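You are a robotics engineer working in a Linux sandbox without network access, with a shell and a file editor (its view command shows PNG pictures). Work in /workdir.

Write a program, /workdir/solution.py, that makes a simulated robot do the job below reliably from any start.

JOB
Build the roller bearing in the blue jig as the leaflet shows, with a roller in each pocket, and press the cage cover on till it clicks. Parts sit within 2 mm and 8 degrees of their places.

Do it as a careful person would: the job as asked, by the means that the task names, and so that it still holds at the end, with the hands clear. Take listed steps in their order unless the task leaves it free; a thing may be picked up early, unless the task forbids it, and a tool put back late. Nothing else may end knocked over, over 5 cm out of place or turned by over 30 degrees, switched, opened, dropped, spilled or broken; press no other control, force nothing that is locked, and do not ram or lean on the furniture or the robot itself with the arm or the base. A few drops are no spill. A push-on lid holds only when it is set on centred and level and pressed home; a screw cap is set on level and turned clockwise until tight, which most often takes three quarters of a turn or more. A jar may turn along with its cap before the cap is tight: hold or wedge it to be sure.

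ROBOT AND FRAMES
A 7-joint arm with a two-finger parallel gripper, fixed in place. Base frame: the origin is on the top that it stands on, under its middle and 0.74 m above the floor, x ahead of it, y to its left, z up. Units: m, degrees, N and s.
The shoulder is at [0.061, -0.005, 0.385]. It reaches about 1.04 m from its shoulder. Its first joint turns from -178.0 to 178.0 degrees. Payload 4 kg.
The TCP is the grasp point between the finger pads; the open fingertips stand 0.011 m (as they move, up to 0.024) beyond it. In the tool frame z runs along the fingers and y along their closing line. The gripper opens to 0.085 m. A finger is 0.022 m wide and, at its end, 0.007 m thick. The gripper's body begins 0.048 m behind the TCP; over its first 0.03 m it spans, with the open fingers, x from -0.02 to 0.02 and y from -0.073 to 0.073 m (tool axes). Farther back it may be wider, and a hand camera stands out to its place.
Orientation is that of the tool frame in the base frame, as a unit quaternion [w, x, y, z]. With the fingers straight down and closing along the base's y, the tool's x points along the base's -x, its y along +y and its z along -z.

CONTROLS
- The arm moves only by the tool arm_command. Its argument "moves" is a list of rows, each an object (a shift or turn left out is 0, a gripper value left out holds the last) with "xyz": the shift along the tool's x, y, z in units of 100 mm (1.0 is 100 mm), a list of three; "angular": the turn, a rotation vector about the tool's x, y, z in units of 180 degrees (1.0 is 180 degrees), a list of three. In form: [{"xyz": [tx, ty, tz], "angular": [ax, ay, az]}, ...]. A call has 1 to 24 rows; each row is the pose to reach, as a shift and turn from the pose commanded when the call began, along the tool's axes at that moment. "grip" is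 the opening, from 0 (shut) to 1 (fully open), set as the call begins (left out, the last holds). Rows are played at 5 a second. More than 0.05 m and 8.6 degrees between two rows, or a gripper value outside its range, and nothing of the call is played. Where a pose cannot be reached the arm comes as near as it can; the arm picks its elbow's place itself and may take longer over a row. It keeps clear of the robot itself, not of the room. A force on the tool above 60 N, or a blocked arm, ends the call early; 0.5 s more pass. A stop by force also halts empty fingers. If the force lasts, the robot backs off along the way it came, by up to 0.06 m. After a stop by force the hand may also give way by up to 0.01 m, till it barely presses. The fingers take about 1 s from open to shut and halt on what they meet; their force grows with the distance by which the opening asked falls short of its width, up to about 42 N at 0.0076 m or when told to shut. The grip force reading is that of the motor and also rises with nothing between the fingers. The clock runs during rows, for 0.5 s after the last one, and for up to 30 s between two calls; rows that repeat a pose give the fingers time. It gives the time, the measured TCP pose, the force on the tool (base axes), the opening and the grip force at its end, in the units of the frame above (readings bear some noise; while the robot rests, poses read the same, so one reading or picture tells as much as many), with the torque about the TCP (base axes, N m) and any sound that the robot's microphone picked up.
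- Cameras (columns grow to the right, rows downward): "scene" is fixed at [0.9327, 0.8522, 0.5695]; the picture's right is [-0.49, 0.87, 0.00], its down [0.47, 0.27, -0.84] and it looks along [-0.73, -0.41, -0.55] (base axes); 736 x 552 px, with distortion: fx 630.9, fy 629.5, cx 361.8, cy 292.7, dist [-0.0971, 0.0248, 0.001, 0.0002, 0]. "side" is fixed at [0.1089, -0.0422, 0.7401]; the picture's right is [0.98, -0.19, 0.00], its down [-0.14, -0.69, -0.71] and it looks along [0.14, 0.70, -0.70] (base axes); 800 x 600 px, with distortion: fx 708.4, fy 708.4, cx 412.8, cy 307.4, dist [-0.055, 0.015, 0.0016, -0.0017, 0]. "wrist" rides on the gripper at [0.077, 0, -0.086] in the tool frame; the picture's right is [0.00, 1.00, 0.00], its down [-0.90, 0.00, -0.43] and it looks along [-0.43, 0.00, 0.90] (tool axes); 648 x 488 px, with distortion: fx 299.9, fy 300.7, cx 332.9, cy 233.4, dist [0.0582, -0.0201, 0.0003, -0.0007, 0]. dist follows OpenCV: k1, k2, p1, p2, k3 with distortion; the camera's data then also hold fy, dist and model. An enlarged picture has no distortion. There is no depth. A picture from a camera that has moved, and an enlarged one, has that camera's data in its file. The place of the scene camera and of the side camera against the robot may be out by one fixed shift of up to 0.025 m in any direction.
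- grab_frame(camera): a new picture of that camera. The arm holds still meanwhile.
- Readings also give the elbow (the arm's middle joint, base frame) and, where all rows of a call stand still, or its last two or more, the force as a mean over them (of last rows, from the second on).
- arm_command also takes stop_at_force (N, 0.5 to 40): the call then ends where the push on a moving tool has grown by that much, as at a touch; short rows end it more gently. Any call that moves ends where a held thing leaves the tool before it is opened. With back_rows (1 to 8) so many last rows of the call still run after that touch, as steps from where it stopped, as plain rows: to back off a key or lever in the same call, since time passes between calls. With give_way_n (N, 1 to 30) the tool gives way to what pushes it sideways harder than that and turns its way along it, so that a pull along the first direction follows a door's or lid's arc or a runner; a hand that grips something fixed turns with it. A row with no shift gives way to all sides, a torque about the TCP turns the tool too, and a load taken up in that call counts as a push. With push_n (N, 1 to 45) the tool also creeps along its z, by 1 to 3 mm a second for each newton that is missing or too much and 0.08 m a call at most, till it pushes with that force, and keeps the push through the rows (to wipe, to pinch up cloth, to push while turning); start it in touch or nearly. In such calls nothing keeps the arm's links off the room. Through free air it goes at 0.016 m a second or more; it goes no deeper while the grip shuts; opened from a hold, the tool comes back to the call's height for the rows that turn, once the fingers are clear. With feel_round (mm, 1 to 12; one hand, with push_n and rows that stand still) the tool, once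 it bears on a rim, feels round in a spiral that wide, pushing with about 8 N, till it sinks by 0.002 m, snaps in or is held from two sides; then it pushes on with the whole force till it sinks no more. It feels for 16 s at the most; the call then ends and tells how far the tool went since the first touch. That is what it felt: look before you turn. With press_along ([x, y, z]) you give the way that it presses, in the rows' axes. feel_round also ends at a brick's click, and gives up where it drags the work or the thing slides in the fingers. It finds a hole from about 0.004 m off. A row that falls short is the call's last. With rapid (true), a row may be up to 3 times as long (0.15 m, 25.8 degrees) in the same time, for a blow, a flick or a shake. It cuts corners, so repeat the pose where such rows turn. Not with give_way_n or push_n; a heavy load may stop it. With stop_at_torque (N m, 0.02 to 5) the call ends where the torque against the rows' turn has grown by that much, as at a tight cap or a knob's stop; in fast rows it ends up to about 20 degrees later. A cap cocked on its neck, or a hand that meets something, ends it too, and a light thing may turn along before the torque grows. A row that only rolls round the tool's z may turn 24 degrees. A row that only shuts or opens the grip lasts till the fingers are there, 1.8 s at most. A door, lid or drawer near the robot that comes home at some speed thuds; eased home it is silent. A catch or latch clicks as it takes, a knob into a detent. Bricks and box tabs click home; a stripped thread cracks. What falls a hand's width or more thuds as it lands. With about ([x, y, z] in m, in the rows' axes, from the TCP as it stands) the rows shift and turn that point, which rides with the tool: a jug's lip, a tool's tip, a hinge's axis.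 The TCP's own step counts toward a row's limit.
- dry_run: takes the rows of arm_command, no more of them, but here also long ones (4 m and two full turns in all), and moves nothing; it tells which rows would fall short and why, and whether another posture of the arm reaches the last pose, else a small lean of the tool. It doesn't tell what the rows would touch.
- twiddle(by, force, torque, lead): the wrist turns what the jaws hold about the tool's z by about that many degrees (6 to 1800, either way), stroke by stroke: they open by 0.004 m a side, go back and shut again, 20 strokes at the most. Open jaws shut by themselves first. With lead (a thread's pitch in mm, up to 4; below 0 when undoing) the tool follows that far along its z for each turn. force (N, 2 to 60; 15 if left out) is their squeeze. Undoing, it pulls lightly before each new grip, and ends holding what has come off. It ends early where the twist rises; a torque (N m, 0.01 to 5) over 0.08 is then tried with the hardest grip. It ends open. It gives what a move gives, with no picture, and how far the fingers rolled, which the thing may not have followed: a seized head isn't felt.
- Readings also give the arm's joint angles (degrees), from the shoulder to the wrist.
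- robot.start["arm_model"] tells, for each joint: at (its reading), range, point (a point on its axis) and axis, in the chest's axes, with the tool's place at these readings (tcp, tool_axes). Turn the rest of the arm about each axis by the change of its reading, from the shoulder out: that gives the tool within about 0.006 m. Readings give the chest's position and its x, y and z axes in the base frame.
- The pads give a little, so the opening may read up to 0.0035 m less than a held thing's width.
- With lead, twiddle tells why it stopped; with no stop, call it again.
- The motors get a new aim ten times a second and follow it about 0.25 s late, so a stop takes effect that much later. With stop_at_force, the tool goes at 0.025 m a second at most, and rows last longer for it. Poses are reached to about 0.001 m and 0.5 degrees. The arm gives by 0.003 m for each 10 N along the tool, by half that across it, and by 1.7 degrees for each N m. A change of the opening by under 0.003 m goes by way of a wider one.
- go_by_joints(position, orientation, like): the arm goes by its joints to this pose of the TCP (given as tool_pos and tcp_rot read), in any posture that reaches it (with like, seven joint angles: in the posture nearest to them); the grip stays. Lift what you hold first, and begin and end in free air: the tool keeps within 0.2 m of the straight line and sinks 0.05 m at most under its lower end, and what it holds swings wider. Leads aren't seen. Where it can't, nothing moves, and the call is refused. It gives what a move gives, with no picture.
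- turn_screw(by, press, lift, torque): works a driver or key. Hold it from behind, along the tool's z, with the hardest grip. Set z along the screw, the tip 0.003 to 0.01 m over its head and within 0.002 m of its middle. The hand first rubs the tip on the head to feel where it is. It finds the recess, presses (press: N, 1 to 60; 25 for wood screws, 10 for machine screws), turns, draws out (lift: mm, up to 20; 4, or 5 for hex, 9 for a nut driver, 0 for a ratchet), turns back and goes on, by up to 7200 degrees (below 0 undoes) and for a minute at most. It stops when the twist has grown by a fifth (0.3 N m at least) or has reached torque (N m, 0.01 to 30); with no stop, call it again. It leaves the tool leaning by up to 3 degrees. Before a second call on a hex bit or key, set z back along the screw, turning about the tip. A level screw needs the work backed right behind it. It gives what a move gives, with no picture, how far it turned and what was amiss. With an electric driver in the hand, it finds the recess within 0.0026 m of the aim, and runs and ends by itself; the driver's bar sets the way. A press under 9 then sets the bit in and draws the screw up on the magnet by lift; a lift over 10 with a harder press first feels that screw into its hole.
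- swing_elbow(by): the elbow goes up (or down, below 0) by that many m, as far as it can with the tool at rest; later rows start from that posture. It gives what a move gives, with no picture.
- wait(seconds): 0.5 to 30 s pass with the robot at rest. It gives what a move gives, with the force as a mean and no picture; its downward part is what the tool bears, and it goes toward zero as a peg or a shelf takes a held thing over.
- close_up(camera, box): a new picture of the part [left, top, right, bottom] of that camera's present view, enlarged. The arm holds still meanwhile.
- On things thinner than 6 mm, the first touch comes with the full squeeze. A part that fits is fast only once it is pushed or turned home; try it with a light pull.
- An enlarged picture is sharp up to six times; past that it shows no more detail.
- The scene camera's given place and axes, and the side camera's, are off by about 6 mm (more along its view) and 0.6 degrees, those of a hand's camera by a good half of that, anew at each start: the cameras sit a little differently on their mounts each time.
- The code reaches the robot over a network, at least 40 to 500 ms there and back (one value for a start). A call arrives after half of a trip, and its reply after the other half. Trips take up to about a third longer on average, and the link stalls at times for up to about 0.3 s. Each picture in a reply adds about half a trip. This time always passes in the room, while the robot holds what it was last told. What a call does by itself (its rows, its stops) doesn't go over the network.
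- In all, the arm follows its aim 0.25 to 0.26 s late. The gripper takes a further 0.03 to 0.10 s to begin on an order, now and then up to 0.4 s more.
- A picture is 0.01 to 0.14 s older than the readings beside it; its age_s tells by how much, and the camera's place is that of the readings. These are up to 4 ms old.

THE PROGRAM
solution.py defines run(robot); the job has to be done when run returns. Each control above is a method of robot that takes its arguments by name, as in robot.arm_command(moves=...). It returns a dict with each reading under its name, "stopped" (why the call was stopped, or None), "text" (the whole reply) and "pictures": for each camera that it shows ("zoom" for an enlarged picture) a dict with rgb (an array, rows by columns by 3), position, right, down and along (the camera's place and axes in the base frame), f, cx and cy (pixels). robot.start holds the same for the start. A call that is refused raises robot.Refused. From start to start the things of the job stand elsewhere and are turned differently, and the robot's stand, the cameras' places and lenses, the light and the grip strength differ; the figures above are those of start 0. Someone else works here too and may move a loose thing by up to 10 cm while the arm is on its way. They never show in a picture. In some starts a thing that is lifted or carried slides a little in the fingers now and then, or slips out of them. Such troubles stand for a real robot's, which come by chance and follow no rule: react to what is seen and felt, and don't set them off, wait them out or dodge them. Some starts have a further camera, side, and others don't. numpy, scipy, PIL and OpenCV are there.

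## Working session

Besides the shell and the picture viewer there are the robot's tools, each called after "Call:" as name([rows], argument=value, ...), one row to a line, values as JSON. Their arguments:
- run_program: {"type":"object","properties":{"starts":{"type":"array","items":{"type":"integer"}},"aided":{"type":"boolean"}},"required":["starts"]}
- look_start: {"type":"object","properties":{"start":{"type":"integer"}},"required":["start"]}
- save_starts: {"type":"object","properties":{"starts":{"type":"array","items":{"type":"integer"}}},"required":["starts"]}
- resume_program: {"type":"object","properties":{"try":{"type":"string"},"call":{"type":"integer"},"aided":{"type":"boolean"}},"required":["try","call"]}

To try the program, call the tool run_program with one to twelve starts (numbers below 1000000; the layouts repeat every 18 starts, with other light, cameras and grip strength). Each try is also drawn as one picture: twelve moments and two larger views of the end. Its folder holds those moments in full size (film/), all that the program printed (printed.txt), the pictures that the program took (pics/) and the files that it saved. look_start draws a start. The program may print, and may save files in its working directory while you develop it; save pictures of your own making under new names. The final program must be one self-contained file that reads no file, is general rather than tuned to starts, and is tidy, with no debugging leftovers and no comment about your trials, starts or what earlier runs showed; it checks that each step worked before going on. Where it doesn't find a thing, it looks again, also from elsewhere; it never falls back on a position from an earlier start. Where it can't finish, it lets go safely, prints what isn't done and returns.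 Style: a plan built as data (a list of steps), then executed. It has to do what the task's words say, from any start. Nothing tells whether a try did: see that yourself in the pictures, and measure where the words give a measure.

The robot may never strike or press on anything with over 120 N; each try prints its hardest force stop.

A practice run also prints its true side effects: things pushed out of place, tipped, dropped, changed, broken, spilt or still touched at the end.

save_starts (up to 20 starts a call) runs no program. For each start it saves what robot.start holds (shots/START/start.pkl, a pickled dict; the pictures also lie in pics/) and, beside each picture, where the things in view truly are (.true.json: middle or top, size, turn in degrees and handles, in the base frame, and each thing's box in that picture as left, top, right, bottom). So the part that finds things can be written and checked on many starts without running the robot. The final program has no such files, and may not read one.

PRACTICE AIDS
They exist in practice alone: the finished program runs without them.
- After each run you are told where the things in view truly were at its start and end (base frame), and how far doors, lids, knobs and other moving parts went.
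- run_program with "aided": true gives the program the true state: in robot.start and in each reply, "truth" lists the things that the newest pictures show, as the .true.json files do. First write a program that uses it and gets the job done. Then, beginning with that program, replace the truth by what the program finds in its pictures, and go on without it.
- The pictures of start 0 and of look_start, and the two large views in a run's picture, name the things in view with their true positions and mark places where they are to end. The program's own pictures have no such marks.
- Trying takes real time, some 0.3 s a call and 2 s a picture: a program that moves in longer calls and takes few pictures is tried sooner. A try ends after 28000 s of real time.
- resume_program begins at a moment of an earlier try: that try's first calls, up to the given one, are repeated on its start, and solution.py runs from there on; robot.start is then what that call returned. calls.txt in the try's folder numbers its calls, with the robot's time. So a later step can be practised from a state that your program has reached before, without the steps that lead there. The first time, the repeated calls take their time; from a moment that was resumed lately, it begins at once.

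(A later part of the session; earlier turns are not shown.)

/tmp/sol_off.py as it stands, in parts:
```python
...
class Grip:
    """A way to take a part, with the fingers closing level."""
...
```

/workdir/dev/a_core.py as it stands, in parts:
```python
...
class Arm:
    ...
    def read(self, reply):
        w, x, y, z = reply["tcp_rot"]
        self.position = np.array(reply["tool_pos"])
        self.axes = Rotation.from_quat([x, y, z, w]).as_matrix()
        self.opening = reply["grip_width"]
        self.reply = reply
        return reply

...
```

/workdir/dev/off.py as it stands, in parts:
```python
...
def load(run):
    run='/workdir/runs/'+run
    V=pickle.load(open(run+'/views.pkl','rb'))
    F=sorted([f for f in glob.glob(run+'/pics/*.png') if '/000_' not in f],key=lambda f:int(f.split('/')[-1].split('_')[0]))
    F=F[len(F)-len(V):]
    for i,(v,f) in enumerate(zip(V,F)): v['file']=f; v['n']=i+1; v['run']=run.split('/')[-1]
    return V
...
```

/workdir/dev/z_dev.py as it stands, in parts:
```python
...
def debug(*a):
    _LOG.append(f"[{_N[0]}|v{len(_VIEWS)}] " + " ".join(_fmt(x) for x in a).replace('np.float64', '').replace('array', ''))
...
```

Call:
run_program(starts=[2,3,4,7,8,10,11,12,13,14,15,16], aided=true)

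```text
start 2: the program ran to its end; ended at 621 s after 498 calls; force stops 0; side effects: none; picture: runs/008_start2/film.png
truly, at the start (base frame, m): outer ring middle [0.627, 0.338, 0.014], turned 70.0 degrees; brass cage middle [0.335, 0.101, 0.012], turned -57.0 degrees; steel roller middle [0.448, 0.251, 0.018], turned -108.0 degrees; steel roller middle [0.473, 0.335, 0.01], turned 77.0 degrees; steel roller middle [0.474, 0.166, 0.018], turned -107.0 degrees; steel roller middle [0.512, 0.31, 0.01], turned 124.0 degrees; steel roller middle [0.443, 0.32, 0.01], turned -76.0 degrees; steel roller middle [0.411, 0.36, 0.01], turned -128.0 degrees; steel roller middle [0.663, 0.121, 0.01], turned 102.0 degrees; steel roller middle [0.611, 0.137, 0.01], turned 38.0 degrees; inner ring middle [0.375, 0.267, 0.017], turned 13.0 degrees; bronze cage cover middle [0.883, 0.156, 0.017], turned -16.0 degrees
truly, at the end (base frame, m): outer ring middle [0.5, 0.217, 0.034], turned 67.0 degrees; brass cage middle [0.5, 0.217, 0.032], turned -48.0 degrees; steel roller middle [0.526, 0.216, 0.034], turned -83.0 degrees; steel roller middle [0.519, 0.235, 0.034], turned 71.0 degrees; steel roller middle [0.517, 0.198, 0.034], turned 140.0 degrees; steel roller middle [0.498, 0.191, 0.034], turned 168.0 degrees; steel roller middle [0.501, 0.243, 0.034], turned -29.0 degrees; steel roller middle [0.483, 0.236, 0.034], turned 148.0 degrees; steel roller middle [0.48, 0.2, 0.034], turned 123.0 degrees; steel roller middle [0.474, 0.219, 0.034], turned 25.0 degrees; inner ring middle [0.5, 0.217, 0.037], turned 2.0 degrees; bronze cage cover middle [0.5, 0.217, 0.047], turned -35.0 degrees; drilled beech board middle [0.71, 0.212, 0.008], turned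 0.0 degrees; leaflet middle [0.451, 0.516, 0.133], turned -1.0 degrees; ribbed beech block middle [0.883, 0.156, 0.007], turned -16.0 degrees

start 3: the program ran to its end; ended at 680 s after 560 calls; force stops 0; side effects: none; picture: runs/008_start3/film.png
truly, at the start (base frame, m): outer ring middle [0.168, -0.326, 0.014], turned -104.0 degrees; brass cage middle [0.305, -0.363, 0.012], turned -115.0 degrees; steel roller middle [0.628, -0.328, 0.01], turned -96.0 degrees; steel roller middle [0.571, -0.164, 0.01], turned -97.0 degrees; steel roller middle [0.48, -0.186, 0.01], turned 9.0 degrees; steel roller middle [0.29, -0.211, 0.018], turned 67.0 degrees; steel roller middle [0.427, -0.356, 0.01], turned -26.0 degrees; steel roller middle [0.586, -0.105, 0.01], turned -25.0 degrees; steel roller middle [0.779, -0.222, 0.01], turned -83.0 degrees; steel roller middle [0.434, -0.288, 0.01], turned -156.0 degrees; inner ring middle [0.208, -0.076, 0.017], turned 29.0 degrees; bronze cage cover middle [0.727, -0.175, 0.017], turned -2.0 degrees
truly, at the end (base frame, m): outer ring middle [0.35, -0.233, 0.034], turned -75.0 degrees; brass cage middle [0.35, -0.233, 0.032], turned -91.0 degrees; steel roller middle [0.35, -0.207, 0.034], turned -166.0 degrees; steel roller middle [0.349, -0.26, 0.034], turned -168.0 degrees; steel roller middle [0.331, -0.251, 0.034], turned 138.0 degrees; steel roller middle [0.368, -0.252, 0.034], turned 58.0 degrees; steel roller middle [0.376, -0.234, 0.034], turned 28.0 degrees; steel roller middle [0.369, -0.215, 0.034], turned 33.0 degrees; steel roller middle [0.332, -0.214, 0.034], turned -115.0 degrees; steel roller middle [0.324, -0.232, 0.034], turned -124.0 degrees; inner ring middle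 [0.35, -0.233, 0.037], turned 13.0 degrees; bronze cage cover middle [0.35, -0.233, 0.047], turned 34.0 degrees; drilled beech board middle [0.562, -0.25, 0.008], turned -4.0 degrees; leaflet middle [0.348, 0.134, 0.133], turned 11.0 degrees
put a roller in pocket 3 the roller is no longer where it was

start 4: the program ran to its end; ended at 614 s after 524 calls; force stops 0; side effects: cage cover is still touched; picture: runs/008_start4/film.png
truly, at the start (base frame, m): outer ring middle [0.578, -0.376, 0.014], turned 159.0 degrees; brass cage middle [0.372, -0.371, 0.012], turned -62.0 degrees; steel roller middle [0.454, -0.352, 0.01], turned 116.0 degrees; steel roller middle [0.395, -0.207, 0.018], turned -108.0 degrees; steel roller middle [0.531, -0.134, 0.01], turned -77.0 degrees; steel roller middle [0.602, -0.145, 0.01], turned 173.0 degrees; steel roller middle [0.745, -0.159, 0.01], turned -101.0 degrees; steel roller middle [0.662, -0.335, 0.01], turned 158.0 degrees; steel roller middle [0.879, -0.222, 0.01], turned 165.0 degrees; steel roller middle [0.826, -0.165, 0.01], turned 2.0 degrees; inner ring middle [0.428, -0.119, 0.017], turned -68.0 degrees; bronze cage cover middle [0.839, -0.34, 0.017], turned -30.0 degrees; drilled beech board middle [0.66, -0.238, 0.008], turned 0.0 degrees; leaflet middle [0.444, 0.073, 0.133], turned 11.0 degrees
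truly, at the end (base frame, m): outer ring middle [0.45, -0.233, 0.034], turned 166.0 degrees; brass cage middle [0.45, -0.232, 0.032], turned -43.0 degrees; steel roller middle [0.47, -0.251, 0.034], turned 125.0 degrees; steel roller middle [0.476, -0.231, 0.034], turned -78.0 degrees; steel roller middle [0.432, -0.252, 0.034], turned -12.0 degrees; steel roller middle [0.424, -0.234, 0.034], turned -161.0 degrees; steel roller middle [0.468, -0.213, 0.034], turned -33.0 degrees; steel roller middle [0.451, -0.259, 0.034], turned 105.0 degrees; steel roller middle [0.431, -0.215, 0.034], turned 139.0 degrees; steel roller middle [0.449, -0.207, 0.034], turned -77.0 degrees; inner ring middle [0.45, -0.233, 0.037], turned -85.0 degrees; bronze cage cover middle [0.445, -0.23, 0.072], turned -84.0 degrees; drilled beech board middle [0.66, -0.238, 0.008], turned 0.0 degrees; leaflet middle [0.444, 0.073, 0.133], turned 11.0 degrees; bronze guide bush middle [0.037, -0.208, 0.013], turned 0.0 degrees; ribbed beech block middle [0.84, -0.34, 0.007], turned -30.0 degrees
  ~~~~~~~~~^^^^^^^^^^^^^^^^^^^^^^^^^^^^^^^^^^^
  File "solution.py", line 195, in play
    reply = self.read(self.robot.arm_command(moves=self.rows(chunk), **options))
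                      ~~~~~~~~~~~~~~~~~~~~~~^^^^^^^^^^^^^^^^^^^^^^^^^^^^^^^^^^^
  File "solution.py", line 1306, in g
    r = f(**k); s.log.append((n, k, s.strip(r))); _N[0] += 1
           ~~~~~~~~~~~~^^
Refused: row 21 steps farther than a row can; nothing moved

start 7: the program ran to its end; ended at 812 s after 569 calls; force stops 0; side effects: none; picture: runs/008_start7/film.png
truly, at the start (base frame, m): outer ring middle [0.368, -0.091, 0.014], turned -142.0 degrees; brass cage middle [0.209, -0.221, 0.012], turned -66.0 degrees; steel roller middle [0.643, -0.109, 0.01], turned 19.0 degrees; steel roller middle [0.564, -0.347, 0.01], turned 3.0 degrees; steel roller middle [0.558, -0.311, 0.01], turned 128.0 degrees; steel roller middle [0.622, -0.15, 0.01], turned 97.0 degrees; steel roller middle [0.455, -0.165, 0.01], turned 173.0 degrees; steel roller middle [0.624, -0.341, 0.01], turned -30.0 degrees; steel roller middle [0.531, -0.113, 0.01], turned 148.0 degrees; steel roller middle [0.792, -0.144, 0.01], turned 20.0 degrees; inner ring middle [0.3, -0.255, 0.017], turned -146.0 degrees; bronze cage cover middle [0.849, -0.304, 0.017], turned 30.0 degrees; bronze guide bush middle [0.037, -0.208, 0.013], turned 0.0 degrees; round die insert middle [0.03, -0.278, 0.007], turned 0.0 degrees; round die insert middle [-0.025, -0.278, 0.007], turned 0.0 degrees; bronze guide bush middle [-0.025, -0.208, 0.013], turned 0.0 degrees
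truly, at the end (base frame, m): outer ring middle [0.45, -0.233, 0.034], turned -155.0 degrees; brass cage middle [0.45, -0.233, 0.032], turned -36.0 degrees; steel roller middle [0.445, -0.208, 0.034], turned -50.0 degrees; steel roller middle [0.454, -0.259, 0.034], turned -48.0 degrees; steel roller middle [0.424, -0.237, 0.034], turned 170.0 degrees; steel roller middle [0.435, -0.254, 0.034], turned 165.0 degrees; steel roller middle [0.471, -0.249, 0.034], turned -135.0 degrees; steel roller middle [0.465, -0.212, 0.034], turned 56.0 degrees; steel roller middle [0.476, -0.229, 0.034], turned -180.0 degrees; steel roller middle [0.429, -0.218, 0.034], turned -6.0 degrees; inner ring middle [0.45, -0.233, 0.037], turned -131.0 degrees; bronze cage cover middle [0.45, -0.233, 0.047], turned 56.0 degrees; drilled beech board middle [0.66, -0.238, 0.008], turned 0.0 degrees; leaflet middle [0.488, 0.123, 0.133], turned 13.0 degrees
lay the cover on the cage the arm was stopped (stopped in row 5: the held thing left the tool; the commanded pose is now the measured one)

start 8: the program ran to its end; ended at 748 s after 613 calls; force stops 0; side effects: none; picture: runs/008_start8/film.png
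truly, at the start (base frame, m): outer ring middle [0.471, 0.345, 0.014], turned -50.0 degrees; brass cage middle [0.28, 0.364, 0.012], turned 167.0 degrees; steel roller middle [0.584, 0.306, 0.01], turned 91.0 degrees; steel roller middle [0.701, 0.24, 0.01], turned 66.0 degrees; steel roller middle [0.835, 0.256, 0.01], turned -71.0 degrees; steel roller middle [0.626, 0.095, 0.01], turned 101.0 degrees; steel roller middle [0.372, 0.147, 0.007], turned 177.0 degrees; steel roller middle [0.673, 0.286, 0.01], turned -5.0 degrees; steel roller middle [0.711, 0.303, 0.01], turned 33.0 degrees; steel roller middle [0.491, 0.165, 0.01], turned 11.0 degrees; inner ring middle [0.285, 0.204, 0.017], turned -151.0 degrees; bronze cage cover middle [0.798, 0.13, 0.017], turned -18.0 degrees; drilled beech board middle [0.6, 0.202, 0.008], turned -3.0 degrees; leaflet middle [0.364, 0.552, 0.133], turned -9.0 degrees
truly, at the end (base frame, m): outer ring middle [0.4, 0.217, 0.034], turned -54.0 degrees; brass cage middle [0.4, 0.217, 0.032], turned 135.0 degrees; steel roller middle [0.382, 0.199, 0.034], turned 97.0 degrees; steel roller middle [0.419, 0.235, 0.034], turned 107.0 degrees; steel roller middle [0.382, 0.235, 0.034], turned -124.0 degrees; steel roller middle [0.426, 0.216, 0.034], turned 104.0 degrees; steel roller middle [0.4, 0.191, 0.034], turned -150.0 degrees; steel roller middle [0.418, 0.198, 0.034], turned -83.0 degrees; steel roller middle [0.4, 0.243, 0.034], turned 102.0 degrees; steel roller middle [0.374, 0.217, 0.034], turned -14.0 degrees; inner ring middle [0.4, 0.217, 0.037], turned -160.0 degrees; bronze cage cover middle [0.4, 0.217, 0.047], turned -37.0 degrees; drilled beech board middle [0.6, 0.202, 0.008], turned -3.0 degrees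; leaflet middle [0.364, 0.552, 0.133], turned -9.0 degrees; ribbed beech block middle [0.798, 0.13, 0.007], turned -18.0 degrees
put a roller in pocket 4 the roller is no longer where it was

start 10: the program ran to its end; ended at 1234 s after 759 calls; force stops 0; side effects: none; picture: runs/008_start10/film.png
truly, at the start (base frame, m): outer ring middle [0.657, 0.033, 0.014], turned 137.0 degrees; brass cage middle [0.415, 0.354, 0.012], turned 58.0 degrees; steel roller middle [0.618, 0.342, 0.01], turned 121.0 degrees; steel roller middle [0.583, 0.22, 0.01], turned 120.0 degrees; steel roller middle [0.57, 0.08, 0.01], turned -72.0 degrees; steel roller middle [0.519, 0.355, 0.01], turned -69.0 degrees; steel roller middle [0.527, 0.111, 0.01], turned 156.0 degrees; steel roller middle [0.844, 0.268, 0.01], turned 67.0 degrees; steel roller middle [0.751, 0.15, 0.01], turned -32.0 degrees; steel roller middle [0.818, 0.162, 0.01], turned 158.0 degrees; inner ring middle [0.366, 0.198, 0.017], turned 99.0 degrees; bronze cage cover middle [0.896, 0.082, 0.017], turned -30.0 degrees; drilled beech board middle [0.71, 0.212, 0.008], turned 0.0 degrees; leaflet middle [0.479, 0.543, 0.133], turned -10.0 degrees
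truly, at the end (base frame, m): outer ring middle [0.5, 0.217, 0.034], turned 164.0 degrees; brass cage middle [0.5, 0.218, 0.032], turned 45.0 degrees; steel roller middle [0.481, 0.199, 0.034], turned 138.0 degrees; steel roller middle [0.474, 0.218, 0.034], turned 127.0 degrees; steel roller middle [0.5, 0.191, 0.034], turned 12.0 degrees; steel roller middle [0.526, 0.218, 0.034], turned -98.0 degrees; steel roller middle [0.518, 0.236, 0.034], turned -167.0 degrees; steel roller middle [0.481, 0.236, 0.034], turned 2.0 degrees; steel roller middle [0.519, 0.199, 0.034], turned -171.0 degrees; steel roller middle [0.5, 0.244, 0.034], turned -125.0 degrees; inner ring middle [0.5, 0.218, 0.037], turned 98.0 degrees; bronze cage cover middle [0.5, 0.218, 0.049], turned -28.0 degrees; drilled beech board middle [0.71, 0.212, 0.008], turned 0.0 degrees; leaflet middle [0.479, 0.543, 0.133], turned -10.0 degrees
put a roller in pocket 3 the roller is no longer where it was
lay the cover on the cage the cage cover does not go in
lay the cover on the cage the cage cover is not where it was sighted
lay the cover on the cage no cage cover is in view
lay the cover on the cage no cage cover is in view

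start 11: the program ran to its end; ended at 842 s after 689 calls; force stops 0; side effects: none; picture: runs/008_start11/film.png
truly, at the start (base frame, m): outer ring middle [0.401, -0.097, 0.014], turned 35.0 degrees; brass cage middle [0.225, -0.093, 0.012], turned -75.0 degrees; steel roller middle [0.652, -0.139, 0.01], turned -103.0 degrees; steel roller middle [0.608, -0.351, 0.01], turned 61.0 degrees; steel roller middle [0.455, -0.212, 0.018], turned -115.0 degrees; steel roller middle [0.537, -0.146, 0.01], turned 166.0 degrees; steel roller middle [0.817, -0.17, 0.01], turned -49.0 degrees; steel roller middle [0.633, -0.3, 0.01], turned -153.0 degrees; steel roller middle [0.712, -0.164, 0.01], turned 8.0 degrees; steel roller middle [0.362, -0.326, 0.01], turned 178.0 degrees; inner ring middle [0.193, -0.224, 0.017], turned -133.0 degrees; bronze cage cover middle [0.759, -0.359, 0.017], turned 26.0 degrees; drilled beech board middle [0.61, -0.238, 0.008], turned 0.0 degrees; ribbed beech block middle [0.759, -0.359, 0.007], turned 26.0 degrees
truly, at the end (base frame, m): outer ring middle [0.4, -0.233, 0.034], turned 16.0 degrees; brass cage middle [0.4, -0.233, 0.032], turned -86.0 degrees; steel roller middle [0.42, -0.25, 0.034], turned -130.0 degrees; steel roller middle [0.402, -0.259, 0.034], turned 9.0 degrees; steel roller middle [0.374, -0.235, 0.034], turned -124.0 degrees; steel roller middle [0.381, -0.216, 0.034], turned 144.0 degrees; steel roller middle [0.399, -0.207, 0.034], turned -120.0 degrees; steel roller middle [0.383, -0.252, 0.034], turned -6.0 degrees; steel roller middle [0.426, -0.231, 0.034], turned 27.0 degrees; steel roller middle [0.418, -0.214, 0.034], turned -69.0 degrees; inner ring middle [0.4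, -0.233, 0.037], turned -108.0 degrees; bronze cage cover middle [0.4, -0.233, 0.047], turned 36.0 degrees; drilled beech board middle [0.61, -0.238, 0.008], turned 0.0 degrees; leaflet middle [0.376, 0.12, 0.133], turned -14.0 degrees
put a roller in pocket 2 the fingers met something beside the roller
put a roller in pocket 4 the fingers missed the roller

start 12: the program ran to its end; ended at 189 s after 133 calls; force stops 0; side effects: none; picture: runs/008_start12/film.png
truly, at the start (base frame, m): outer ring middle [0.104, 0.319, 0.014], turned -52.0 degrees; brass cage middle [0.258, 0.36, 0.012], turned -109.0 degrees; steel roller middle [0.246, 0.196, 0.018], turned -3.0 degrees; steel roller middle [0.589, 0.116, 0.01], turned 59.0 degrees; steel roller middle [0.554, 0.221, 0.01], turned -27.0 degrees; steel roller middle [0.765, 0.24, 0.01], turned -143.0 degrees; steel roller middle [0.735, 0.19, 0.01], turned 21.0 degrees; steel roller middle [0.428, 0.105, 0.01], turned -174.0 degrees; steel roller middle [0.677, 0.142, 0.01], turned 33.0 degrees; steel roller middle [0.62, 0.32, 0.01], turned -120.0 degrees; inner ring middle [0.344, 0.109, 0.017], turned -150.0 degrees; bronze cage cover middle [0.655, 0.243, 0.017], turned 26.0 degrees; drilled beech board middle [0.493, 0.27, 0.008], turned 8.0 degrees; ribbed beech block middle [0.655, 0.243, 0.007], turned 26.0 degrees; leaflet middle [0.268, 0.569, 0.133], turned -3.0 degrees
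truly, at the end (base frame, m): outer ring middle [0.104, 0.319, 0.014], turned -52.0 degrees; brass cage middle [0.258, 0.36, 0.012], turned -109.0 degrees; steel roller middle [0.246, 0.196, 0.018], turned -3.0 degrees; steel roller middle [0.589, 0.116, 0.01], turned 59.0 degrees; steel roller middle [0.554, 0.221, 0.01], turned -27.0 degrees; steel roller middle [0.765, 0.24, 0.01], turned -143.0 degrees; steel roller middle [0.735, 0.19, 0.01], turned 21.0 degrees; steel roller middle [0.428, 0.105, 0.01], turned -174.0 degrees; steel roller middle [0.677, 0.142, 0.01], turned 33.0 degrees; steel roller middle [0.62, 0.32, 0.01], turned -120.0 degrees; inner ring middle [0.344, 0.109, 0.017], turned -150.0 degrees; bronze cage cover middle [0.655, 0.243, 0.017], turned 26.0 degrees; bronze guide bush middle [-0.113, 0.242, 0.013], turned 0.0 degrees; round die insert middle [-0.12, 0.172, 0.007], turned 0.0 degrees; bronze guide bush middle [-0.175, 0.242, 0.013], turned 0.0 degrees; round die insert middle [-0.175, 0.172, 0.007], turned 0.0 degrees
find the parts the arm fell short of its pose
find the parts the arm fell short of its pose
find the parts the arm fell short of its pose
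find the parts the arm fell short of its pose

start 13: the program ran to its end; ended at 601 s after 428 calls; force stops 0; side effects: roller is still touched; picture: runs/008_start13/film.png
truly, at the start (base frame, m): outer ring middle [0.338, -0.373, 0.014], turned -67.0 degrees; brass cage middle [0.453, -0.11, 0.012], turned -120.0 degrees; steel roller middle [0.556, -0.163, 0.01], turned -165.0 degrees; steel roller middle [0.539, -0.322, 0.01], turned 130.0 degrees; steel roller middle [0.68, -0.299, 0.01], turned 77.0 degrees; steel roller middle [0.618, -0.161, 0.01], turned 151.0 degrees; steel roller middle [0.282, -0.151, 0.01], turned 46.0 degrees; steel roller middle [0.8, -0.32, 0.01], turned -48.0 degrees; steel roller middle [0.297, -0.188, 0.01], turned 78.0 degrees; steel roller middle [0.357, -0.12, 0.01], turned 36.0 degrees; inner ring middle [0.191, -0.244, 0.017], turned 109.0 degrees; bronze cage cover middle [0.794, -0.144, 0.017], turned 13.0 degrees; round die insert middle [-0.02, -0.278, 0.007], turned 0.0 degrees; bronze guide bush middle [-0.013, -0.208, 0.013], turned 0.0 degrees
truly, at the end (base frame, m): outer ring middle [0.4, -0.233, 0.034], turned -49.0 degrees; brass cage middle [0.4, -0.233, 0.032], turned -131.0 degrees; steel roller middle [0.402, -0.258, 0.034], turned 110.0 degrees; steel roller middle [0.375, -0.234, 0.034], turned 173.0 degrees; steel roller middle [0.42, -0.25, 0.034], turned 129.0 degrees; steel roller middle [0.383, -0.252, 0.034], turned -138.0 degrees; steel roller middle [0.282, -0.151, 0.01], turned 46.0 degrees; steel roller middle [0.8, -0.32, 0.01], turned -48.0 degrees; steel roller middle [0.297, -0.188, 0.01], turned 78.0 degrees; steel roller middle [0.359, -0.139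, 0.088], turned 8.0 degrees; inner ring middle [0.191, -0.244, 0.017], turned 109.0 degrees; bronze cage cover middle [0.794, -0.144, 0.017], turned 13.0 degrees; leaflet middle [0.399, 0.112, 0.133], turned 6.0 degrees; drilled beech board middle [0.61, -0.238, 0.008], turned 0.0 degrees; bronze guide bush middle [-0.013, -0.208, 0.013], turned 0.0 degrees; round die insert middle [-0.02, -0.278, 0.007], turned 0.0 degrees
put a roller in pocket 1 the roller is no longer where it was
put a roller in pocket 5 the arm was stopped (stopped in row 5: the held thing left the tool; the commanded pose is now the measured one)
put a roller in pocket 5 there is no free spot for the roller
put a roller in pocket 5 there is no free spot for the roller
put a roller in pocket 5 there is no free spot for the roller

start 14: the program ran to its end; ended at 822 s after 612 calls; force stops 0; side effects: none; picture: runs/008_start14/film.png
truly, at the start (base frame, m): outer ring middle [0.259, -0.284, 0.014], turned -76.0 degrees; brass cage middle [0.457, -0.327, 0.012], turned 118.0 degrees; steel roller middle [0.567, -0.05, 0.01], turned -145.0 degrees; steel roller middle [0.512, -0.075, 0.01], turned 86.0 degrees; steel roller middle [0.758, -0.146, 0.01], turned -7.0 degrees; steel roller middle [0.42, -0.117, 0.01], turned -125.0 degrees; steel roller middle [0.594, -0.289, 0.01], turned -64.0 degrees; steel roller middle [0.773, -0.277, 0.01], turned -11.0 degrees; steel roller middle [0.336, -0.179, 0.018], turned 94.0 degrees; steel roller middle [0.861, -0.182, 0.01], turned -32.0 degrees; inner ring middle [0.287, -0.1, 0.017], turned 43.0 degrees; bronze cage cover middle [0.689, -0.075, 0.017], turned -13.0 degrees; leaflet middle [0.362, 0.127,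 0.133], turned 2.0 degrees; ribbed beech block middle [0.689, -0.075, 0.007], turned -13.0 degrees; drilled beech board middle [0.61, -0.188, 0.008], turned 0.0 degrees; small orange bin middle [0.84, 0.232, 0.05], turned 4.0 degrees
truly, at the end (base frame, m): outer ring middle [0.4, -0.183, 0.034], turned -52.0 degrees; brass cage middle [0.4, -0.183, 0.032], turned 94.0 degrees; steel roller middle [0.419, -0.2, 0.034], turned 177.0 degrees; steel roller middle [0.382, -0.202, 0.034], turned 151.0 degrees; steel roller middle [0.417, -0.163, 0.034], turned 60.0 degrees; steel roller middle [0.374, -0.185, 0.034], turned -38.0 degrees; steel roller middle [0.401, -0.209, 0.034], turned -121.0 degrees; steel roller middle [0.398, -0.157, 0.034], turned -77.0 degrees; steel roller middle [0.426, -0.181, 0.034], turned 108.0 degrees; steel roller middle [0.38, -0.166, 0.034], turned -76.0 degrees; inner ring middle [0.4, -0.183, 0.037], turned 34.0 degrees; bronze cage cover middle [0.4, -0.183, 0.047], turned -99.0 degrees; drilled beech board middle [0.61, -0.188, 0.008], turned 0.0 degrees; leaflet middle [0.362, 0.127, 0.133], turned 2.0 degrees; ribbed beech block middle [0.689, -0.075, 0.007], turned -13.0 degrees
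put a roller in pocket 8 the roller is no longer where it was

start 15: the program ran to its end; ended at 992 s after 756 calls; force stops 0; side effects: none; picture: runs/008_start15/film.png
truly, at the start (base frame, m): outer ring middle [0.316, 0.204, 0.014], turned -141.0 degrees; brass cage middle [0.333, 0.368, 0.012], turned 144.0 degrees; steel roller middle [0.753, 0.137, 0.01], turned 56.0 degrees; steel roller middle [0.605, 0.355, 0.01], turned -176.0 degrees; steel roller middle [0.859, 0.188, 0.01], turned 91.0 degrees; steel roller middle [0.941, 0.275, 0.01], turned 16.0 degrees; steel roller middle [0.719, 0.107, 0.01], turned -2.0 degrees; steel roller middle [0.393, 0.296, 0.01], turned -29.0 degrees; steel roller middle [0.537, 0.145, 0.01], turned 150.0 degrees; steel roller middle [0.644, 0.301, 0.01], turned 36.0 degrees; inner ring middle [0.217, 0.047, 0.017], turned 37.0 degrees; bronze cage cover middle [0.9, 0.154, 0.017], turned -22.0 degrees; leaflet middle [0.547, 0.562, 0.133], turned 5.0 degrees; bronze guide bush middle [0.087, 0.242, 0.013], turned 0.0 degrees; drilled beech board middle [0.71, 0.212, 0.008], turned 0.0 degrees
truly, at the end (base frame, m): outer ring middle [0.5, 0.217, 0.034], turned -152.0 degrees; brass cage middle [0.5, 0.217, 0.032], turned 136.0 degrees; steel roller middle [0.526, 0.218, 0.034], turned -124.0 degrees; steel roller middle [0.5, 0.191, 0.034], turned -122.0 degrees; steel roller middle [0.5, 0.243, 0.034], turned -167.0 degrees; steel roller middle [0.481, 0.235, 0.034], turned -31.0 degrees; steel roller middle [0.519, 0.199, 0.034], turned -57.0 degrees; steel roller middle [0.518, 0.236, 0.034], turned -39.0 degrees; steel roller middle [0.482, 0.199, 0.034], turned 111.0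 degrees; steel roller middle [0.474, 0.217, 0.034], turned 16.0 degrees; inner ring middle [0.5, 0.217, 0.037], turned 50.0 degrees; bronze cage cover middle [0.5, 0.217, 0.047], turned -47.0 degrees; drilled beech board middle [0.71, 0.212, 0.008], turned 0.0 degrees; leaflet middle [0.547, 0.562, 0.133], turned 5.0 degrees; ribbed beech block middle [0.901, 0.154, 0.007], turned -22.0 degrees
put a roller in pocket 5 the arm was stopped (stopped in row 8: the held thing left the tool; the commanded pose is now the measured one)
lay the cover on the cage the arm was stopped (stopped in row 4: the held thing left the tool; the commanded pose is now the measured one)

start 16: the program ran to its end; ended at 572 s after 445 calls; force stops 0; side effects: roller is still touched; picture: runs/008_start16/film.png
truly, at the start (base frame, m): outer ring middle [0.61, 0.345, 0.014], turned -57.0 degrees; brass cage middle [0.345, 0.226, 0.012], turned -147.0 degrees; steel roller middle [0.693, 0.124, 0.01], turned -157.0 degrees; steel roller middle [0.538, 0.11, 0.01], turned 42.0 degrees; steel roller middle [0.861, 0.258, 0.01], turned 8.0 degrees; steel roller middle [0.751, 0.135, 0.01], turned 17.0 degrees; steel roller middle [0.414, 0.334, 0.01], turned -173.0 degrees; steel roller middle [0.531, 0.269, 0.018], turned 101.0 degrees; steel roller middle [0.529, 0.347, 0.01], turned 149.0 degrees; steel roller middle [0.558, 0.196, 0.018], turned -31.0 degrees; inner ring middle [0.384, 0.023, 0.017], turned 132.0 degrees; bronze cage cover middle [0.764, 0.324, 0.017], turned -4.0 degrees; leaflet middle [0.497, 0.547, 0.133], turned 9.0 degrees; drilled beech board middle [0.71, 0.212, 0.008], turned 0.0 degrees; ribbed beech block middle [0.764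, 0.324, 0.007], turned -4.0 degrees
truly, at the end (base frame, m): outer ring middle [0.5, 0.218, 0.034], turned -60.0 degrees; brass cage middle [0.5, 0.218, 0.032], turned -137.0 degrees; steel roller middle [0.517, 0.199, 0.034], turned 146.0 degrees; steel roller middle [0.499, 0.192, 0.034], turned 124.0 degrees; steel roller middle [0.861, 0.258, 0.01], turned 8.0 degrees; steel roller middle [0.519, 0.235, 0.034], turned 49.0 degrees; steel roller middle [0.399, 0.349, 0.089], turned -133.0 degrees; steel roller middle [0.481, 0.2, 0.034], turned 97.0 degrees; steel roller middle [0.525, 0.217, 0.034], turned 108.0 degrees; steel roller middle [0.474, 0.219, 0.034], turned -10.0 degrees; inner ring middle [0.384, 0.023, 0.017], turned 132.0 degrees; bronze cage cover middle [0.764, 0.324, 0.017], turned -4.0 degrees; leaflet middle [0.497, 0.547, 0.133], turned 9.0 degrees; bronze guide bush middle [0.087, 0.242, 0.013], turned 0.0 degrees; drilled beech board middle [0.71, 0.212, 0.008], turned 0.0 degrees; round die insert middle [0.08, 0.172, 0.007], turned 0.0 degrees
put a roller in pocket 7 the arm was stopped (stopped in row 1: the held thing left the tool; the commanded pose is now the measured one)
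put a roller in pocket 7 there is no free spot for the roller
put a roller in pocket 7 there is no free spot for the roller
put a roller in pocket 7 there is no free spot for the roller
```

```bash
cd /workdir; cat > tr.sh <<'E'
# usage: tr.sh run before after width
for d in $1; do echo "== $d"; grep -v "sighted\|\] board\|STEP" $d/debug.txt | grep -B${2:-3} -A${3:-0} "TROUBLE\|Traceback" | sed 's/Grip(cost=([0-9.]*), //; s/\(\.[0-9][0-9][0-9]\)[0-9]*/\1/g; s/; the commanded pose is now the measured one//; s/  */ /g' | cut -c1-${4:-200} | head -${5:-40}; done
E
sh tr.sh "runs/008_start3 runs/008_start8 runs/008_start14 runs/008_start11 runs/008_start13 runs/008_start16" 4 0 200 13; sh tr.sh "runs/008_start10" 8 0 240 20; grep -h "SLID" -B1 runs/008*/debug.txt | sed 's/  */ /g' | cut -c1-250; grep -h DRY runs/008*/debug.txt | cut -c1-300 | awk 'NR%40==1' | head -5;  grep -c DRY runs/008*/debug.txt | tr '\n' ' '
```

```text
== runs/008_start3
[220|v59] examine roller [0.77, 0.18]
[220|v59] examined <roller [ 427.16 -356.22 9.95] tilt 0.0 m 0.64 err [ 0.2 -0.2 -0.1]>
[221|v59] best pose 0.01 width=0.014, yaw=(5.497), tilt=(0.0), low=(0.002), ahead=(-0.010))
[224|v60] last look <roller [ 427.16 -356.22 9.95] tilt 0.0 m 0.00 err [72.2 24.8 -0.1]>
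[224|v60] TROUBLE the roller is no longer where it was
== runs/008_start8
[275|v72] examine roller [0.81, 0.15]
[275|v72] examined <roller [625.67 94.75 9.15] tilt 0.0 m 1.00 err [-0.3 -0.2 -0.8]>
[276|v72] best pose 0.01 width=0.014, yaw=(0.130), tilt=(0.0), low=(0.002), ahead=(-0.010))
[279|v73] last look <roller [625.68 94.84 9.15] tilt 0.0 m 0.00 err [29.7 51.8 -0.8]>
[279|v73] TROUBLE the roller is no longer where it was
== runs/008_start14
[409|v104] examine roller [0.81, 0.23]
[409|v104] examined <roller [ 860.97 -182.41 10.21] tilt 0.0 m 1.00 err [-0. -0.4 0.2]>
[410|v104] best pose 4.06 width=0.014, yaw=(6.021), tilt=(0.349), low=(-0.003), ahead=(-0.008))
[414|v105] last look <roller [ 860.35 -182.65 10.21] tilt 0.0 m 0.01 err [ -6.7 -69.7 0.2]>
[414|v105] TROUBLE the roller is no longer where it was
== runs/008_start11
[214|v56] examine roller [0.8, 0.16]
[214|v56] examined <roller [ 536.78 -145.96 9.52] tilt 0.0 m 1.00 err [-0.2 0. -0.5]>
[215|v56] best pose 0.01 width=0.014, yaw=(6.021), tilt=(0.0), low=(0.002), ahead=(-0.010))
[218|v57] last look <roller [ 536.51 -146.05 9.55] tilt 0.0 m 0.96 err [-0.5 -0.1 -0.5]>
[220|v57] TROUBLE the fingers met something beside the roller
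--
[350|v91] examined <roller [ 361.78 -325.8 9.9 ] tilt 0.0 m 0.98 err [-0.2 0.2 -0.1]>
[351|v91] best pose 0.01 width=0.014, yaw=(5.497), tilt=(0.0), low=(0.002), ahead=(-0.010))
[354|v92] last look <roller [ 362.01 -326.11 9.84] tilt 0.0 m 0.95 err [ 0. -0.1 -0.2]>
[357|v92] gripped 6.80 0.10 [-1.41 -0.49 1.28] [ 0.62 -1.4 27.66] [-0.5, -0.1, -0.9]
[357|v92] TROUBLE the fingers missed the roller
== runs/008_start13
[149|v43] examine roller [0.8, 0.15]
[149|v43] examined <roller [ 555.84 -163.21 9.41] tilt 0.0 m 0.92 err [-0.2 -0.2 -0.6]>
[150|v43] best pose 0.02 width=0.014, yaw=(6.021), tilt=(0.0), low=(0.002), ahead=(-0.010))
[153|v44] last look <roller [ 555.84 -163.21 9.41] tilt 0.0 m 0.00 err [-62.2 -2.2 -0.6]>
[153|v44] TROUBLE the roller is no longer where it was
--
[349|v95] last look <roller [ 356.8 -120.09 9.53] tilt 0.0 m 1.00 err [-0.2 -0.1 -0.5]>
[352|v95] gripped 13.70 22.90 [ 0.2 0.19 -0.61] [-0.02 0.18 25.77] [0.2, 0.1, 0.3]
[353|v96] in grip <roller [ 357.1 -119.9 9.52] tilt 0.0 m 1.00 err [ 0.1 0.1 -0.5]>
[354|v96] reply: ['stopped in row 5: the held thing left the tool'] [0.357, -0.119, 0.072] [1.0, 0.2, -0.3]
[354|v96] TROUBLE the arm was stopped (stopped in row 5: the held thing left the tool)
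--
[420|v115] last look <roller [ 359.71 -138.64 6.3 ] lying 97.3 m 0.87 err [-0.3 0.4 -0.7] ttilt 90>
== runs/008_start16
[361|v92] last look <roller [414.11 333.93 9.24] tilt 0.0 m 1.00 err [ 0.1 -0.1 -0.8]>
[364|v92] gripped 13.90 22.70 [-0.01 -0.33 -0.12] [ 0.4 -0.33 26.26] [-0.1, 0.4, 0.5]
[365|v93] in grip <roller [414.45 333.65 9.24] tilt 0.0 m 0.93 err [ 0.4 -0.3 -0.8]>
[368|v93] reply: ['stopped in row 1: the held thing left the tool'] [0.414, 0.334, 0.074] [-1.2, -0.2, -1.3]
[368|v93] TROUBLE the arm was stopped (stopped in row 1: the held thing left the tool)
--
[436|v112] last look <roller [398.62 348.61 6.14] lying 137.2 m 0.95 err [-0.4 -0.4 -0.9] ttilt 90>
[439|v112] gripped 20.20 24.80 [0.28 0.19 0.33] [-0.33 -0.08 18.36] [-0.1, 0.3, 0.7]
[440|v113] in grip <roller [398.8 348.69 6.14] lying 137.4 m 1.00 err [-0.2 -0.3 -0.9] ttilt 90>
[442|v113] best pose inf None
[442|v113] TROUBLE there is no free spot for the roller
[445|v113] best pose inf None
[445|v113] TROUBLE there is no free spot for the roller
== runs/008_start10
[199|v54] over [ 0.81 -0.09 0.13]
[201|v55] lowered [ 0.41 -0.59 -0.65] [0.3, -0.2, 0.2] 13.13
[210|v57] inspect <roller [481.64 197.79 32.64] tilt 1.8 m 0.88 err [-0.4 -0.2 -1.4]> [-18.37 -19.22 32.64]
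[210|v57] inspect <cage [499.86 216.2 30.92] tilt 0.4 yaw 0.7 m 0.70 err [-0.1 -0.8 -1.1] tyaw 1.0> [-0.15 -0.8 30.92]
[216|v59] examine roller [0.83, 0.18]
[216|v59] examined <roller [526.81 110.51 9.51] tilt 0.0 m 1.00 err [-0.2 -0.5 -0.5]>
[217|v59] best pose 0.01 width=0.014, yaw=(0.261), tilt=(0.0), low=(0.002), ahead=(-0.010))
[220|v60] last look <roller [526.81 110.51 9.51] tilt 0.0 m 0.00 err [-43.2 30.5 -0.5]>
[220|v60] TROUBLE the roller is no longer where it was
--
[576|v145] gripped 58.00 43.00 [ 0.65 -0.25 2.17] [-8.91 -0.5 20.51] [-0.4, -0.5, 1.8]
[577|v146] in grip <cage cover [896.63 81.54 16.52] tilt 0.0 m 0.85 err [ 0.6 -0.5 -0.5]>
[582|v147] held 57.40 [-8.69 -0.15 20.65] [(([ 0.17, -0.05, 0.15]), ([-0.03, -0.01, -0.01]), 0.79), (([ 0.63, 0.03, -0.3 ]), ([-0.19, 1.32, -0.09]), 0.71)] <cage cover [501.41 217.14 72.46] tilt 0.2 m 0.79 err [ 0.4 0.1 -0.5] ttilt 1>
[584|v147] over [-0.18 0.35 -0.05]
[586|v148] reply: ['stopped in row 8: the force on the tool '] [0.498, 0.215, 0.075] [0.8, -0.4, 0.2]
[586|v148] lowered [-0.18 -0.55 4.58] [0.8, -0.4, 0.2] 1.37
[587|v148] reply: ['stopped in row 2: the held thing left the tool', 'the tool went since the first touch: [0.004, -0.000, 0.000]'] [0.503, 0.215, 0.075] [-0.4, 0.7, 0.4]
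[587|v148] felt round [ 4.22 -1.15 4.58] [-0.4, 0.7, 0.4]
[587|v148] TROUBLE the cage cover does not go in
[653|v166] examine cage cover [0.12]
[488|v126] held 13.90 [-2.16 -0.25 23.55] [(([ 0.01, -0.07, 0.01]), ([ 0.02, -0.01, 0.01]), 0.28), (([-6.12, 0.22, 0.91]), ([ 0.04, -14.26, 0. ]), 0.79)] <roller [631.01 314.5 25.13] tilt 0.2 m 0.28 err [1. 0.5 0.1]>
[488|v126] SLID <roller [626.41 311.55 22.18] tilt 14.0 m 0.79 err [-3.6 -2.4 -2.8]>
--
[560|v142] held 13.60 [ 0.16 0.12 25.91] [(([-0. , -0.05, -0. ]), ([0. , 0.01, 0. ]), 0.19), (([-1.02, -0.04, 3.4 ]), ([-0.02, 1.35, 0. ]), 1.0)] <roller [ 395.74 -207.08 73.19] tilt 0.1 m 0.19 err [-0.3 -0.1 1.2] ttilt 1>
[560|v142] SLID <roller [ 395.65 -206.06 69.79] tilt 1.3 m 1.00 err [-0.4 0.9 -2.2] ttilt 1>
--
[199|v54] held 13.70 [-0.55 0.15 26.56] [(([ 0.03, -0.1 , 0.02]), ([ 0.01, -0.02, 0. ]), 0.16), (([ 0.03, -0.06, 3.16]), ([ 0.11, -0.04, 0. ]), 0.96)] <roller [ 381.67 -200.28 73.23] tilt 0.2 m 0.16 err [-0.3 -0.3 2.2] ttilt 1>
[199|v54] SLID <roller [ 381.7 -200.29 70.08] tilt 0.3 m 0.96 err [-0.3 -0.3 -0.9] ttilt 1>
--
[491|v126] held 14.20 [-1.65 0.09 23.56] [(([ 0.04, -0.01, 0.03]), ([-0.02, -0.01, -0.01]), 0.7), (([-2.67, -0.15, -0.22]), ([ 0.62, -13.98, 0.2 ]), 0.91)] <roller [585.14 -58.86 25.37] tilt 0.2 m 0.70 err [ 0.1 0.1 -0.6]>
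[491|v126] SLID <roller [582.53 -58.44 24.68] tilt 14.0 m 0.91 err [-2.5 0.6 -1.3]>
--
[164|v46] held 13.30 [-0.78 0.06 26.28] [(([-0.02, -0.5 , -0.02]), ([-0.03, 0.04, 0. ]), 0.07), (([0.74, 0.04, 0.62]), ([-0.04, 0.54, 0. ]), 0.99)] <roller [474.88 218.37 73.44] tilt 0.1 m 0.07 err [-0.1 0.4 1.4] ttilt 1>
[164|v46] SLID <roller [475.65 217.84 72.8 ] tilt 0.5 m 0.99 err [ 0.7 -0.2 0.8] ttilt 1>
--
[267|v70] held 13.60 [-0.64 0.07 27.41] [(([0.28, 0.12, 0.17]), ([-0.01, -0.15, 0. ]), 0.58), (([-1.8 , 0.09, 3.95]), ([-0.06, 0.65, 0. ]), 0.91)] <roller [517.38 198.14 72.62] tilt 0.4 m 0.58 err [0.4 0.1 0.6] ttilt 1>
[267|v70] SLID <roller [515.91 199.64 68.86] tilt 0.4 m 0.91 err [-1.1 1.6 -3.1] ttilt 1>
--
[375|v98] held 14.10 [-3.6 0.1 23.74] [(([ 0.03, -0.01, 0.02]), ([-0. , -0.01, 0. ]), 0.26), (([-0.05, 0. , 0.51]), ([ 0.01, -6.49, 0.01]), 1.0)] <roller [556.21 89.75 25.03] tilt 0.2 m 0.26 err [-0.8 -0.3 0. ] ttilt 180>
[375|v98] SLID <roller [555.87 89.67 24.67] tilt 6.2 m 1.00 err [-1.1 -0.3 -0.3] ttilt 180>
--
[530|v132] held 13.80 [-3.6 -0.23 20.34] [(([-0., 0., -0.]), ([0., 0., 0.]), 0.74), (([-0.54, 0.24, -0.3 ]), ([0.57, 0.81, 0.47]), 1.0)] <roller [630.28 315.4 24.31] tilt 0.0 m 0.74 err [ 0.3 0.4 -0.7]>
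[530|v132] SLID <roller [629.87 314.9 24.19] tilt 1.1 m 1.00 err [-0.1 -0.1 -0.8]>
--
[728|v178] held 57.90 [-9.9 0.27 19.05] [(([ 0.08, -0. , 0.06]), ([-0.02, 0.05, -0.02]), 0.6), (([ 0.27, 0.01, -0.2 ]), ([0.21, 4.54, 0.16]), 0.89)] <cage cover [500.57 216.84 70.45] tilt 0.2 m 0.60 err [ 0.6 -0.2 -0.5]>
[728|v178] SLID <cage cover [500.55 216.82 70.78] tilt 4.5 m 0.89 err [ 0.6 -0.2 -0.2]>
--
[426|v107] held 13.80 [-1.67 -0.2 23.67] [(([ 0.01, -0.01, 0.01]), ([ 0.04, -0.01, 0.02]), 0.37), (([-2.19, 0.59, -1.13]), ([-0.32, -9.01, -0.19]), 0.97)] <roller [ 630.31 -134.13 24.78] tilt 0.1 m 0.37 err [ 1.3 -0.1 -1.2]>
[426|v107] SLID <roller [ 627.75 -134.16 24.87] tilt 8.9 m 0.97 err [-1.2 -0.2 -1.1]>
--
[229|v62] held 13.30 [-3.38 0.01 25.34] [(([0. , 0.03, 0. ]), ([-0., 0., 0.]), 0.67), (([0.09, 0.01, 0.38]), ([-0.06, -5. , 0. ]), 0.93)] <roller [360.54 331.52 24.7 ] tilt 0.1 m 0.67 err [-0.5 -0.5 -0.3]>
[229|v62] SLID <roller [360.36 331.52 24.36] tilt 5.0 m 0.93 err [-0.6 -0.5 -0.6]>
runs/008_start10/debug.txt:0 runs/008_start11/debug.txt:0 runs/008_start12/debug.txt:0 runs/008_start13/debug.txt:0 runs/008_start14/debug.txt:0 runs/008_start15/debug.txt:0 runs/008_start16/debug.txt:0 runs/008_start2/debug.txt:0 runs/008_start3/debug.txt:0 runs/008_start4/debug.txt:0 runs/008_start7/debug.txt:0 runs/008_start8/debug.txt:0 
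```

```bash
cd /workdir; python3 - <<'E'
import pickle,numpy as np,re,glob
L=pickle.load(open('runs/008_start11/log.pkl','rb'))
for i in (215,216,217,219,220,221,222):
    n,k,r=L[i]; print(i,n,len(k.get('moves',[])),np.round(k['moves'][-1]['xyz'],3) if 'moves' in k else '',r.get('time_s'),r.get('tool_pos'),r.get('force'),r.get('joint angles'))
L=pickle.load(open('runs/008_start12/log.pkl','rb'))
t=[int(l[1:].split('|')[0]) for l in open('runs/008_start12/debug.txt') if 'TROUBLE' in l][0]
print(L[t-1][2]['tool_pos'],L[t-1][2]['text'].split('chest axes')[1][40:400])
for f in sorted(glob.glob('runs/008*/debug.txt')):
    s=open(f).read()
    print(f[9:16],[round((float(x)+22.5)%45-22.5) for x in re.findall(r'inspect <cage \[.*? yaw ([\d.]+)',s)], 'feel', s.count('felt round'), re.findall(r'touch (.*)',s), re.findall(r'press (\d+ \S+)',s))
E=np.array([[float(x) for x in m.split()] for f in glob.glob('runs/008*/debug.txt') for m in re.findall(r'lowered \[(.*?)\]',open(f).read())]); print(len(E),E.std(0),np.percentile(np.hypot(E[:,0],E[:,1]),[50,90,100]))
E=np.array([[float(x) for x in m.split()] for f in glob.glob('runs/008*/debug.txt') for m in re.findall(r'\] over \[(.*?)\]',open(f).read())]); print(len(E),E.std(0),np.percentile(np.hypot(E[:,0],E[:,1]),[50,90,100]))
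E=np.array([[float(x) for x in m.split()] for f in glob.glob('runs/008*/debug.txt') for m in re.findall(r'gripped \S+ \S+ \[(.*?)\]',open(f).read())]); print(len(E),E.mean(0),E.std(0),np.percentile(np.hypot(E[:,0],E[:,1]),[50,90,100]))
for k in ('outer ring','cage','roller','inner ring','cage cover'):
    R=[(float(t),float(m),*map(float,d.split())) for f in glob.glob('runs/008*/debug.txt') for t,m,d in re.findall(r'inspect <%s \[.*?tilt (\S+).*? m (\S+) .*> \[(.*?)\]'%k,open(f).read())]
    R=np.array(R); print(k,len(R),'tilt',R[:,0].max(),'match',np.percentile(R[:,1],[0,10,50]).round(2),'z',np.percentile(R[:,4],[0,50,100]).round(1))
E
grep -h "examined <cage cover\|examine cage cover" runs/008_start7/debug.txt runs/008_start15/debug.txt | sed 's/  */ /g'; grep -h "\] calib" runs/008*/debug.txt | sed 's/  */ /g' | cut -d' ' -f3-
```

```text
215 dry_run 4 [0.001 0.009 0.73 ] None None None None
216 arm_command 2 [0.001 0.01  0.28 ] 260.4 [0.5361, -0.1482, 0.0807] [0.4, -1.4, -0.2] [-2.7, 52.2, 23.6, 96.6, -31.0, 37.7, 27.8]
217 wait 0  261.5 [0.536, -0.1481, 0.0808] [0.4, -1.4, -0.4] [-2.7, 52.2, 23.6, 96.6, -31.0, 37.7, 27.8]
219 arm_command 4 [-0.002 -0.005  0.179] 263.1 [0.5351, -0.1483, 0.0631] [0.3, -0.5, 0.4] [-3.5, 54.1, 22.4, 96.8, -31.8, 35.6, 28.5]
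220 arm_command 11 [-0.   -0.    0.27] 265.9 [0.5347, -0.148, 0.0358] [-0.4, 0.6, 0.3] [-4.5, 57.0, 20.5, 96.5, -32.9, 32.5, 29.4]
221 arm_command 5 [ 0.    0.   -0.45] 267.5 [0.5341, -0.1491, 0.08] [0.2, 0.4, -0.3] [-3.2, 52.0, 23.0, 97.0, -30.4, 37.1, 27.6]
222 wait 0  268.6 [0.5342, -0.1496, 0.08] [0.4, 0.1, -0.5] [-3.3, 52.1, 23.0, 96.9, -30.3, 37.2, 27.6]
[0.0227, 0.2342, 0.3196] 0, 0.0, 1.0]]
start10 [1, 0, 1, 1, 1, 0, 0, 0, 0] feel 1 [] []
start11 [0, 6, 6, 4, 5, 6, 5, 5, 4] feel 2 ['0.53 snap'] ['15 0.03']
start12 [] feel 0 [] []
start13 [0, 0, 0, 2, 4] feel 0 [] []
start14 [0, 0, 0, 1, 1, 1, 3, 2, 4] feel 0 ['0.33 snap'] ['15 0.03']
start15 [1, 1, 2, 0, 0, 0, 1, 1, 1] feel 0 ['0.53 snap'] ['15 0.23']
start16 [0, -1, -2, -2, -2, -2, -2] feel 0 [] []
start2/ [0, -2, -2, -3, -3, -3, -3, -2, -3] feel 0 ['0.83 snap'] ['15 -0.17']
start3/ [0, -1, -1, -1, -2, -2, -1, -1, -2] feel 0 ['0.93 snap'] ['15 0.13']
start4/ [1, 0, 0, 0, 1, 1, 2, 2, 2] feel 0 [] []
start7/ [0, 0, 0, 0, 0, 0, 0, 2, -3] feel 2 ['0.53 snap'] ['15 0.33']
start8/ [-1, -1, -1, -1, -2, -2, -2, -1, 0] feel 0 ['0.83 snap'] ['15 0.23']
121 [0.45146977 0.44814369 1.22647721] [0.49244289 1.04809351 1.53941547]
121 [0.53121966 0.62505201 0.57467056] [0.67683085 1.32230859 1.89931567]
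144 [-0.00527778  0.02159722  0.19111111] [0.5806545  0.68407852 0.77265066] [0.71083752 1.41482069 2.28641641]
outer ring 11 tilt 0.5 match [0.7  0.71 0.85] z [32.9 33.2 33.9]
cage 93 tilt 0.6 match [0.18 0.7  0.92] z [30.5 31.4 32.2]
roller 82 tilt 2.0 match [0.32 0.72 0.99] z [32.  33.2 34.3]
inner ring 9 tilt 1.7 match [0.77 0.94 0.98] z [35.6 35.7 36.6]
cage cover 14 tilt 0.5 match [0.6  0.8  0.94] z [46.3 47.4 48.2]
[447|v115] examine cage cover [0.33, 0.39, 0.69]
[447|v115] examined <cage cover [ 849.03 -304.08 16.41] tilt 0.0 m 0.81 err [ 0. -0.1 -0.6]>
[522|v135] examine cage cover [0.29, 0.36, 0.67]
[522|v135] examined <cage cover [ 845.35 -307.52 17. ] tilt 0.0 m 0.69 err [ 0.3 -0.5 0. ]>
[633|v155] examine cage cover [0.32, 0.36, 0.57]
[633|v155] examined <cage cover [900.53 154.32 17. ] tilt 0.0 m 0.61 err [ 0.5 0.3 -0. ]>
[709|v175] examine cage cover [0.31, 0.37, 0.58]
[709|v175] examined <cage cover [898.02 158.18 16.81] tilt 0.0 m 0.73 err [ 0. 0.2 -0.2]>
36 [ 0.78 2.38 -3.08] [ 0.03 -0.08 0.14] 0.11 [500.01 217.01 4. ] -179.91
29 [1.65 0.84 1.76] [0.07 0.13 0.01] 0.11 [ 399.93 -232.99 4. ] 179.98
30 [-1.34 -1.58 0.25] [ 0.17 0.25 -0.14] 0.16 [299.87 217.19 4. ] 179.97
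27 [ 0.56 -3.13 0.36] [0.23 0.21 0.29] 0.15 [ 399.81 -233.02 4. ] -179.96
33 [ 3.32 -0.49 -3.58] [ 0.07 -0.06 0.18] 0.10 [ 400.01 -183.03 4. ] 179.99
36 [ 1.02 1.95 -3.54] [0.28 0.04 0.39] 0.12 [499.88 217.2 4. ] -179.97
32 [1.49 0.94 4.73] [ 0.14 -0.15 0.07] 0.15 [499.9 217.21 4. ] 180.00
32 [-4.49 0.48 -5.88] [-0.04 -0. -0.25] 0.10 [500.09 217.03 4. ] -179.90
30 [-1.42 4.59 -1.37] [0.21 0.5 0. ] 0.10 [ 349.77 -233.05 4. ] -180.00
31 [ 2.24 -1.39 2.82] [ 0.25 0.13 -0.38] 0.11 [ 449.92 -233.13 4. ] -179.90
28 [ 0.79 -3.12 2.62] [-0.05 0.1 -0.25] 0.12 [ 449.77 -233. 4. ] -179.97
31 [ 0.48 -2.56 1.94] [0.57 0.32 0.21] 0.14 [399.98 217.17 4. ] 179.98
```

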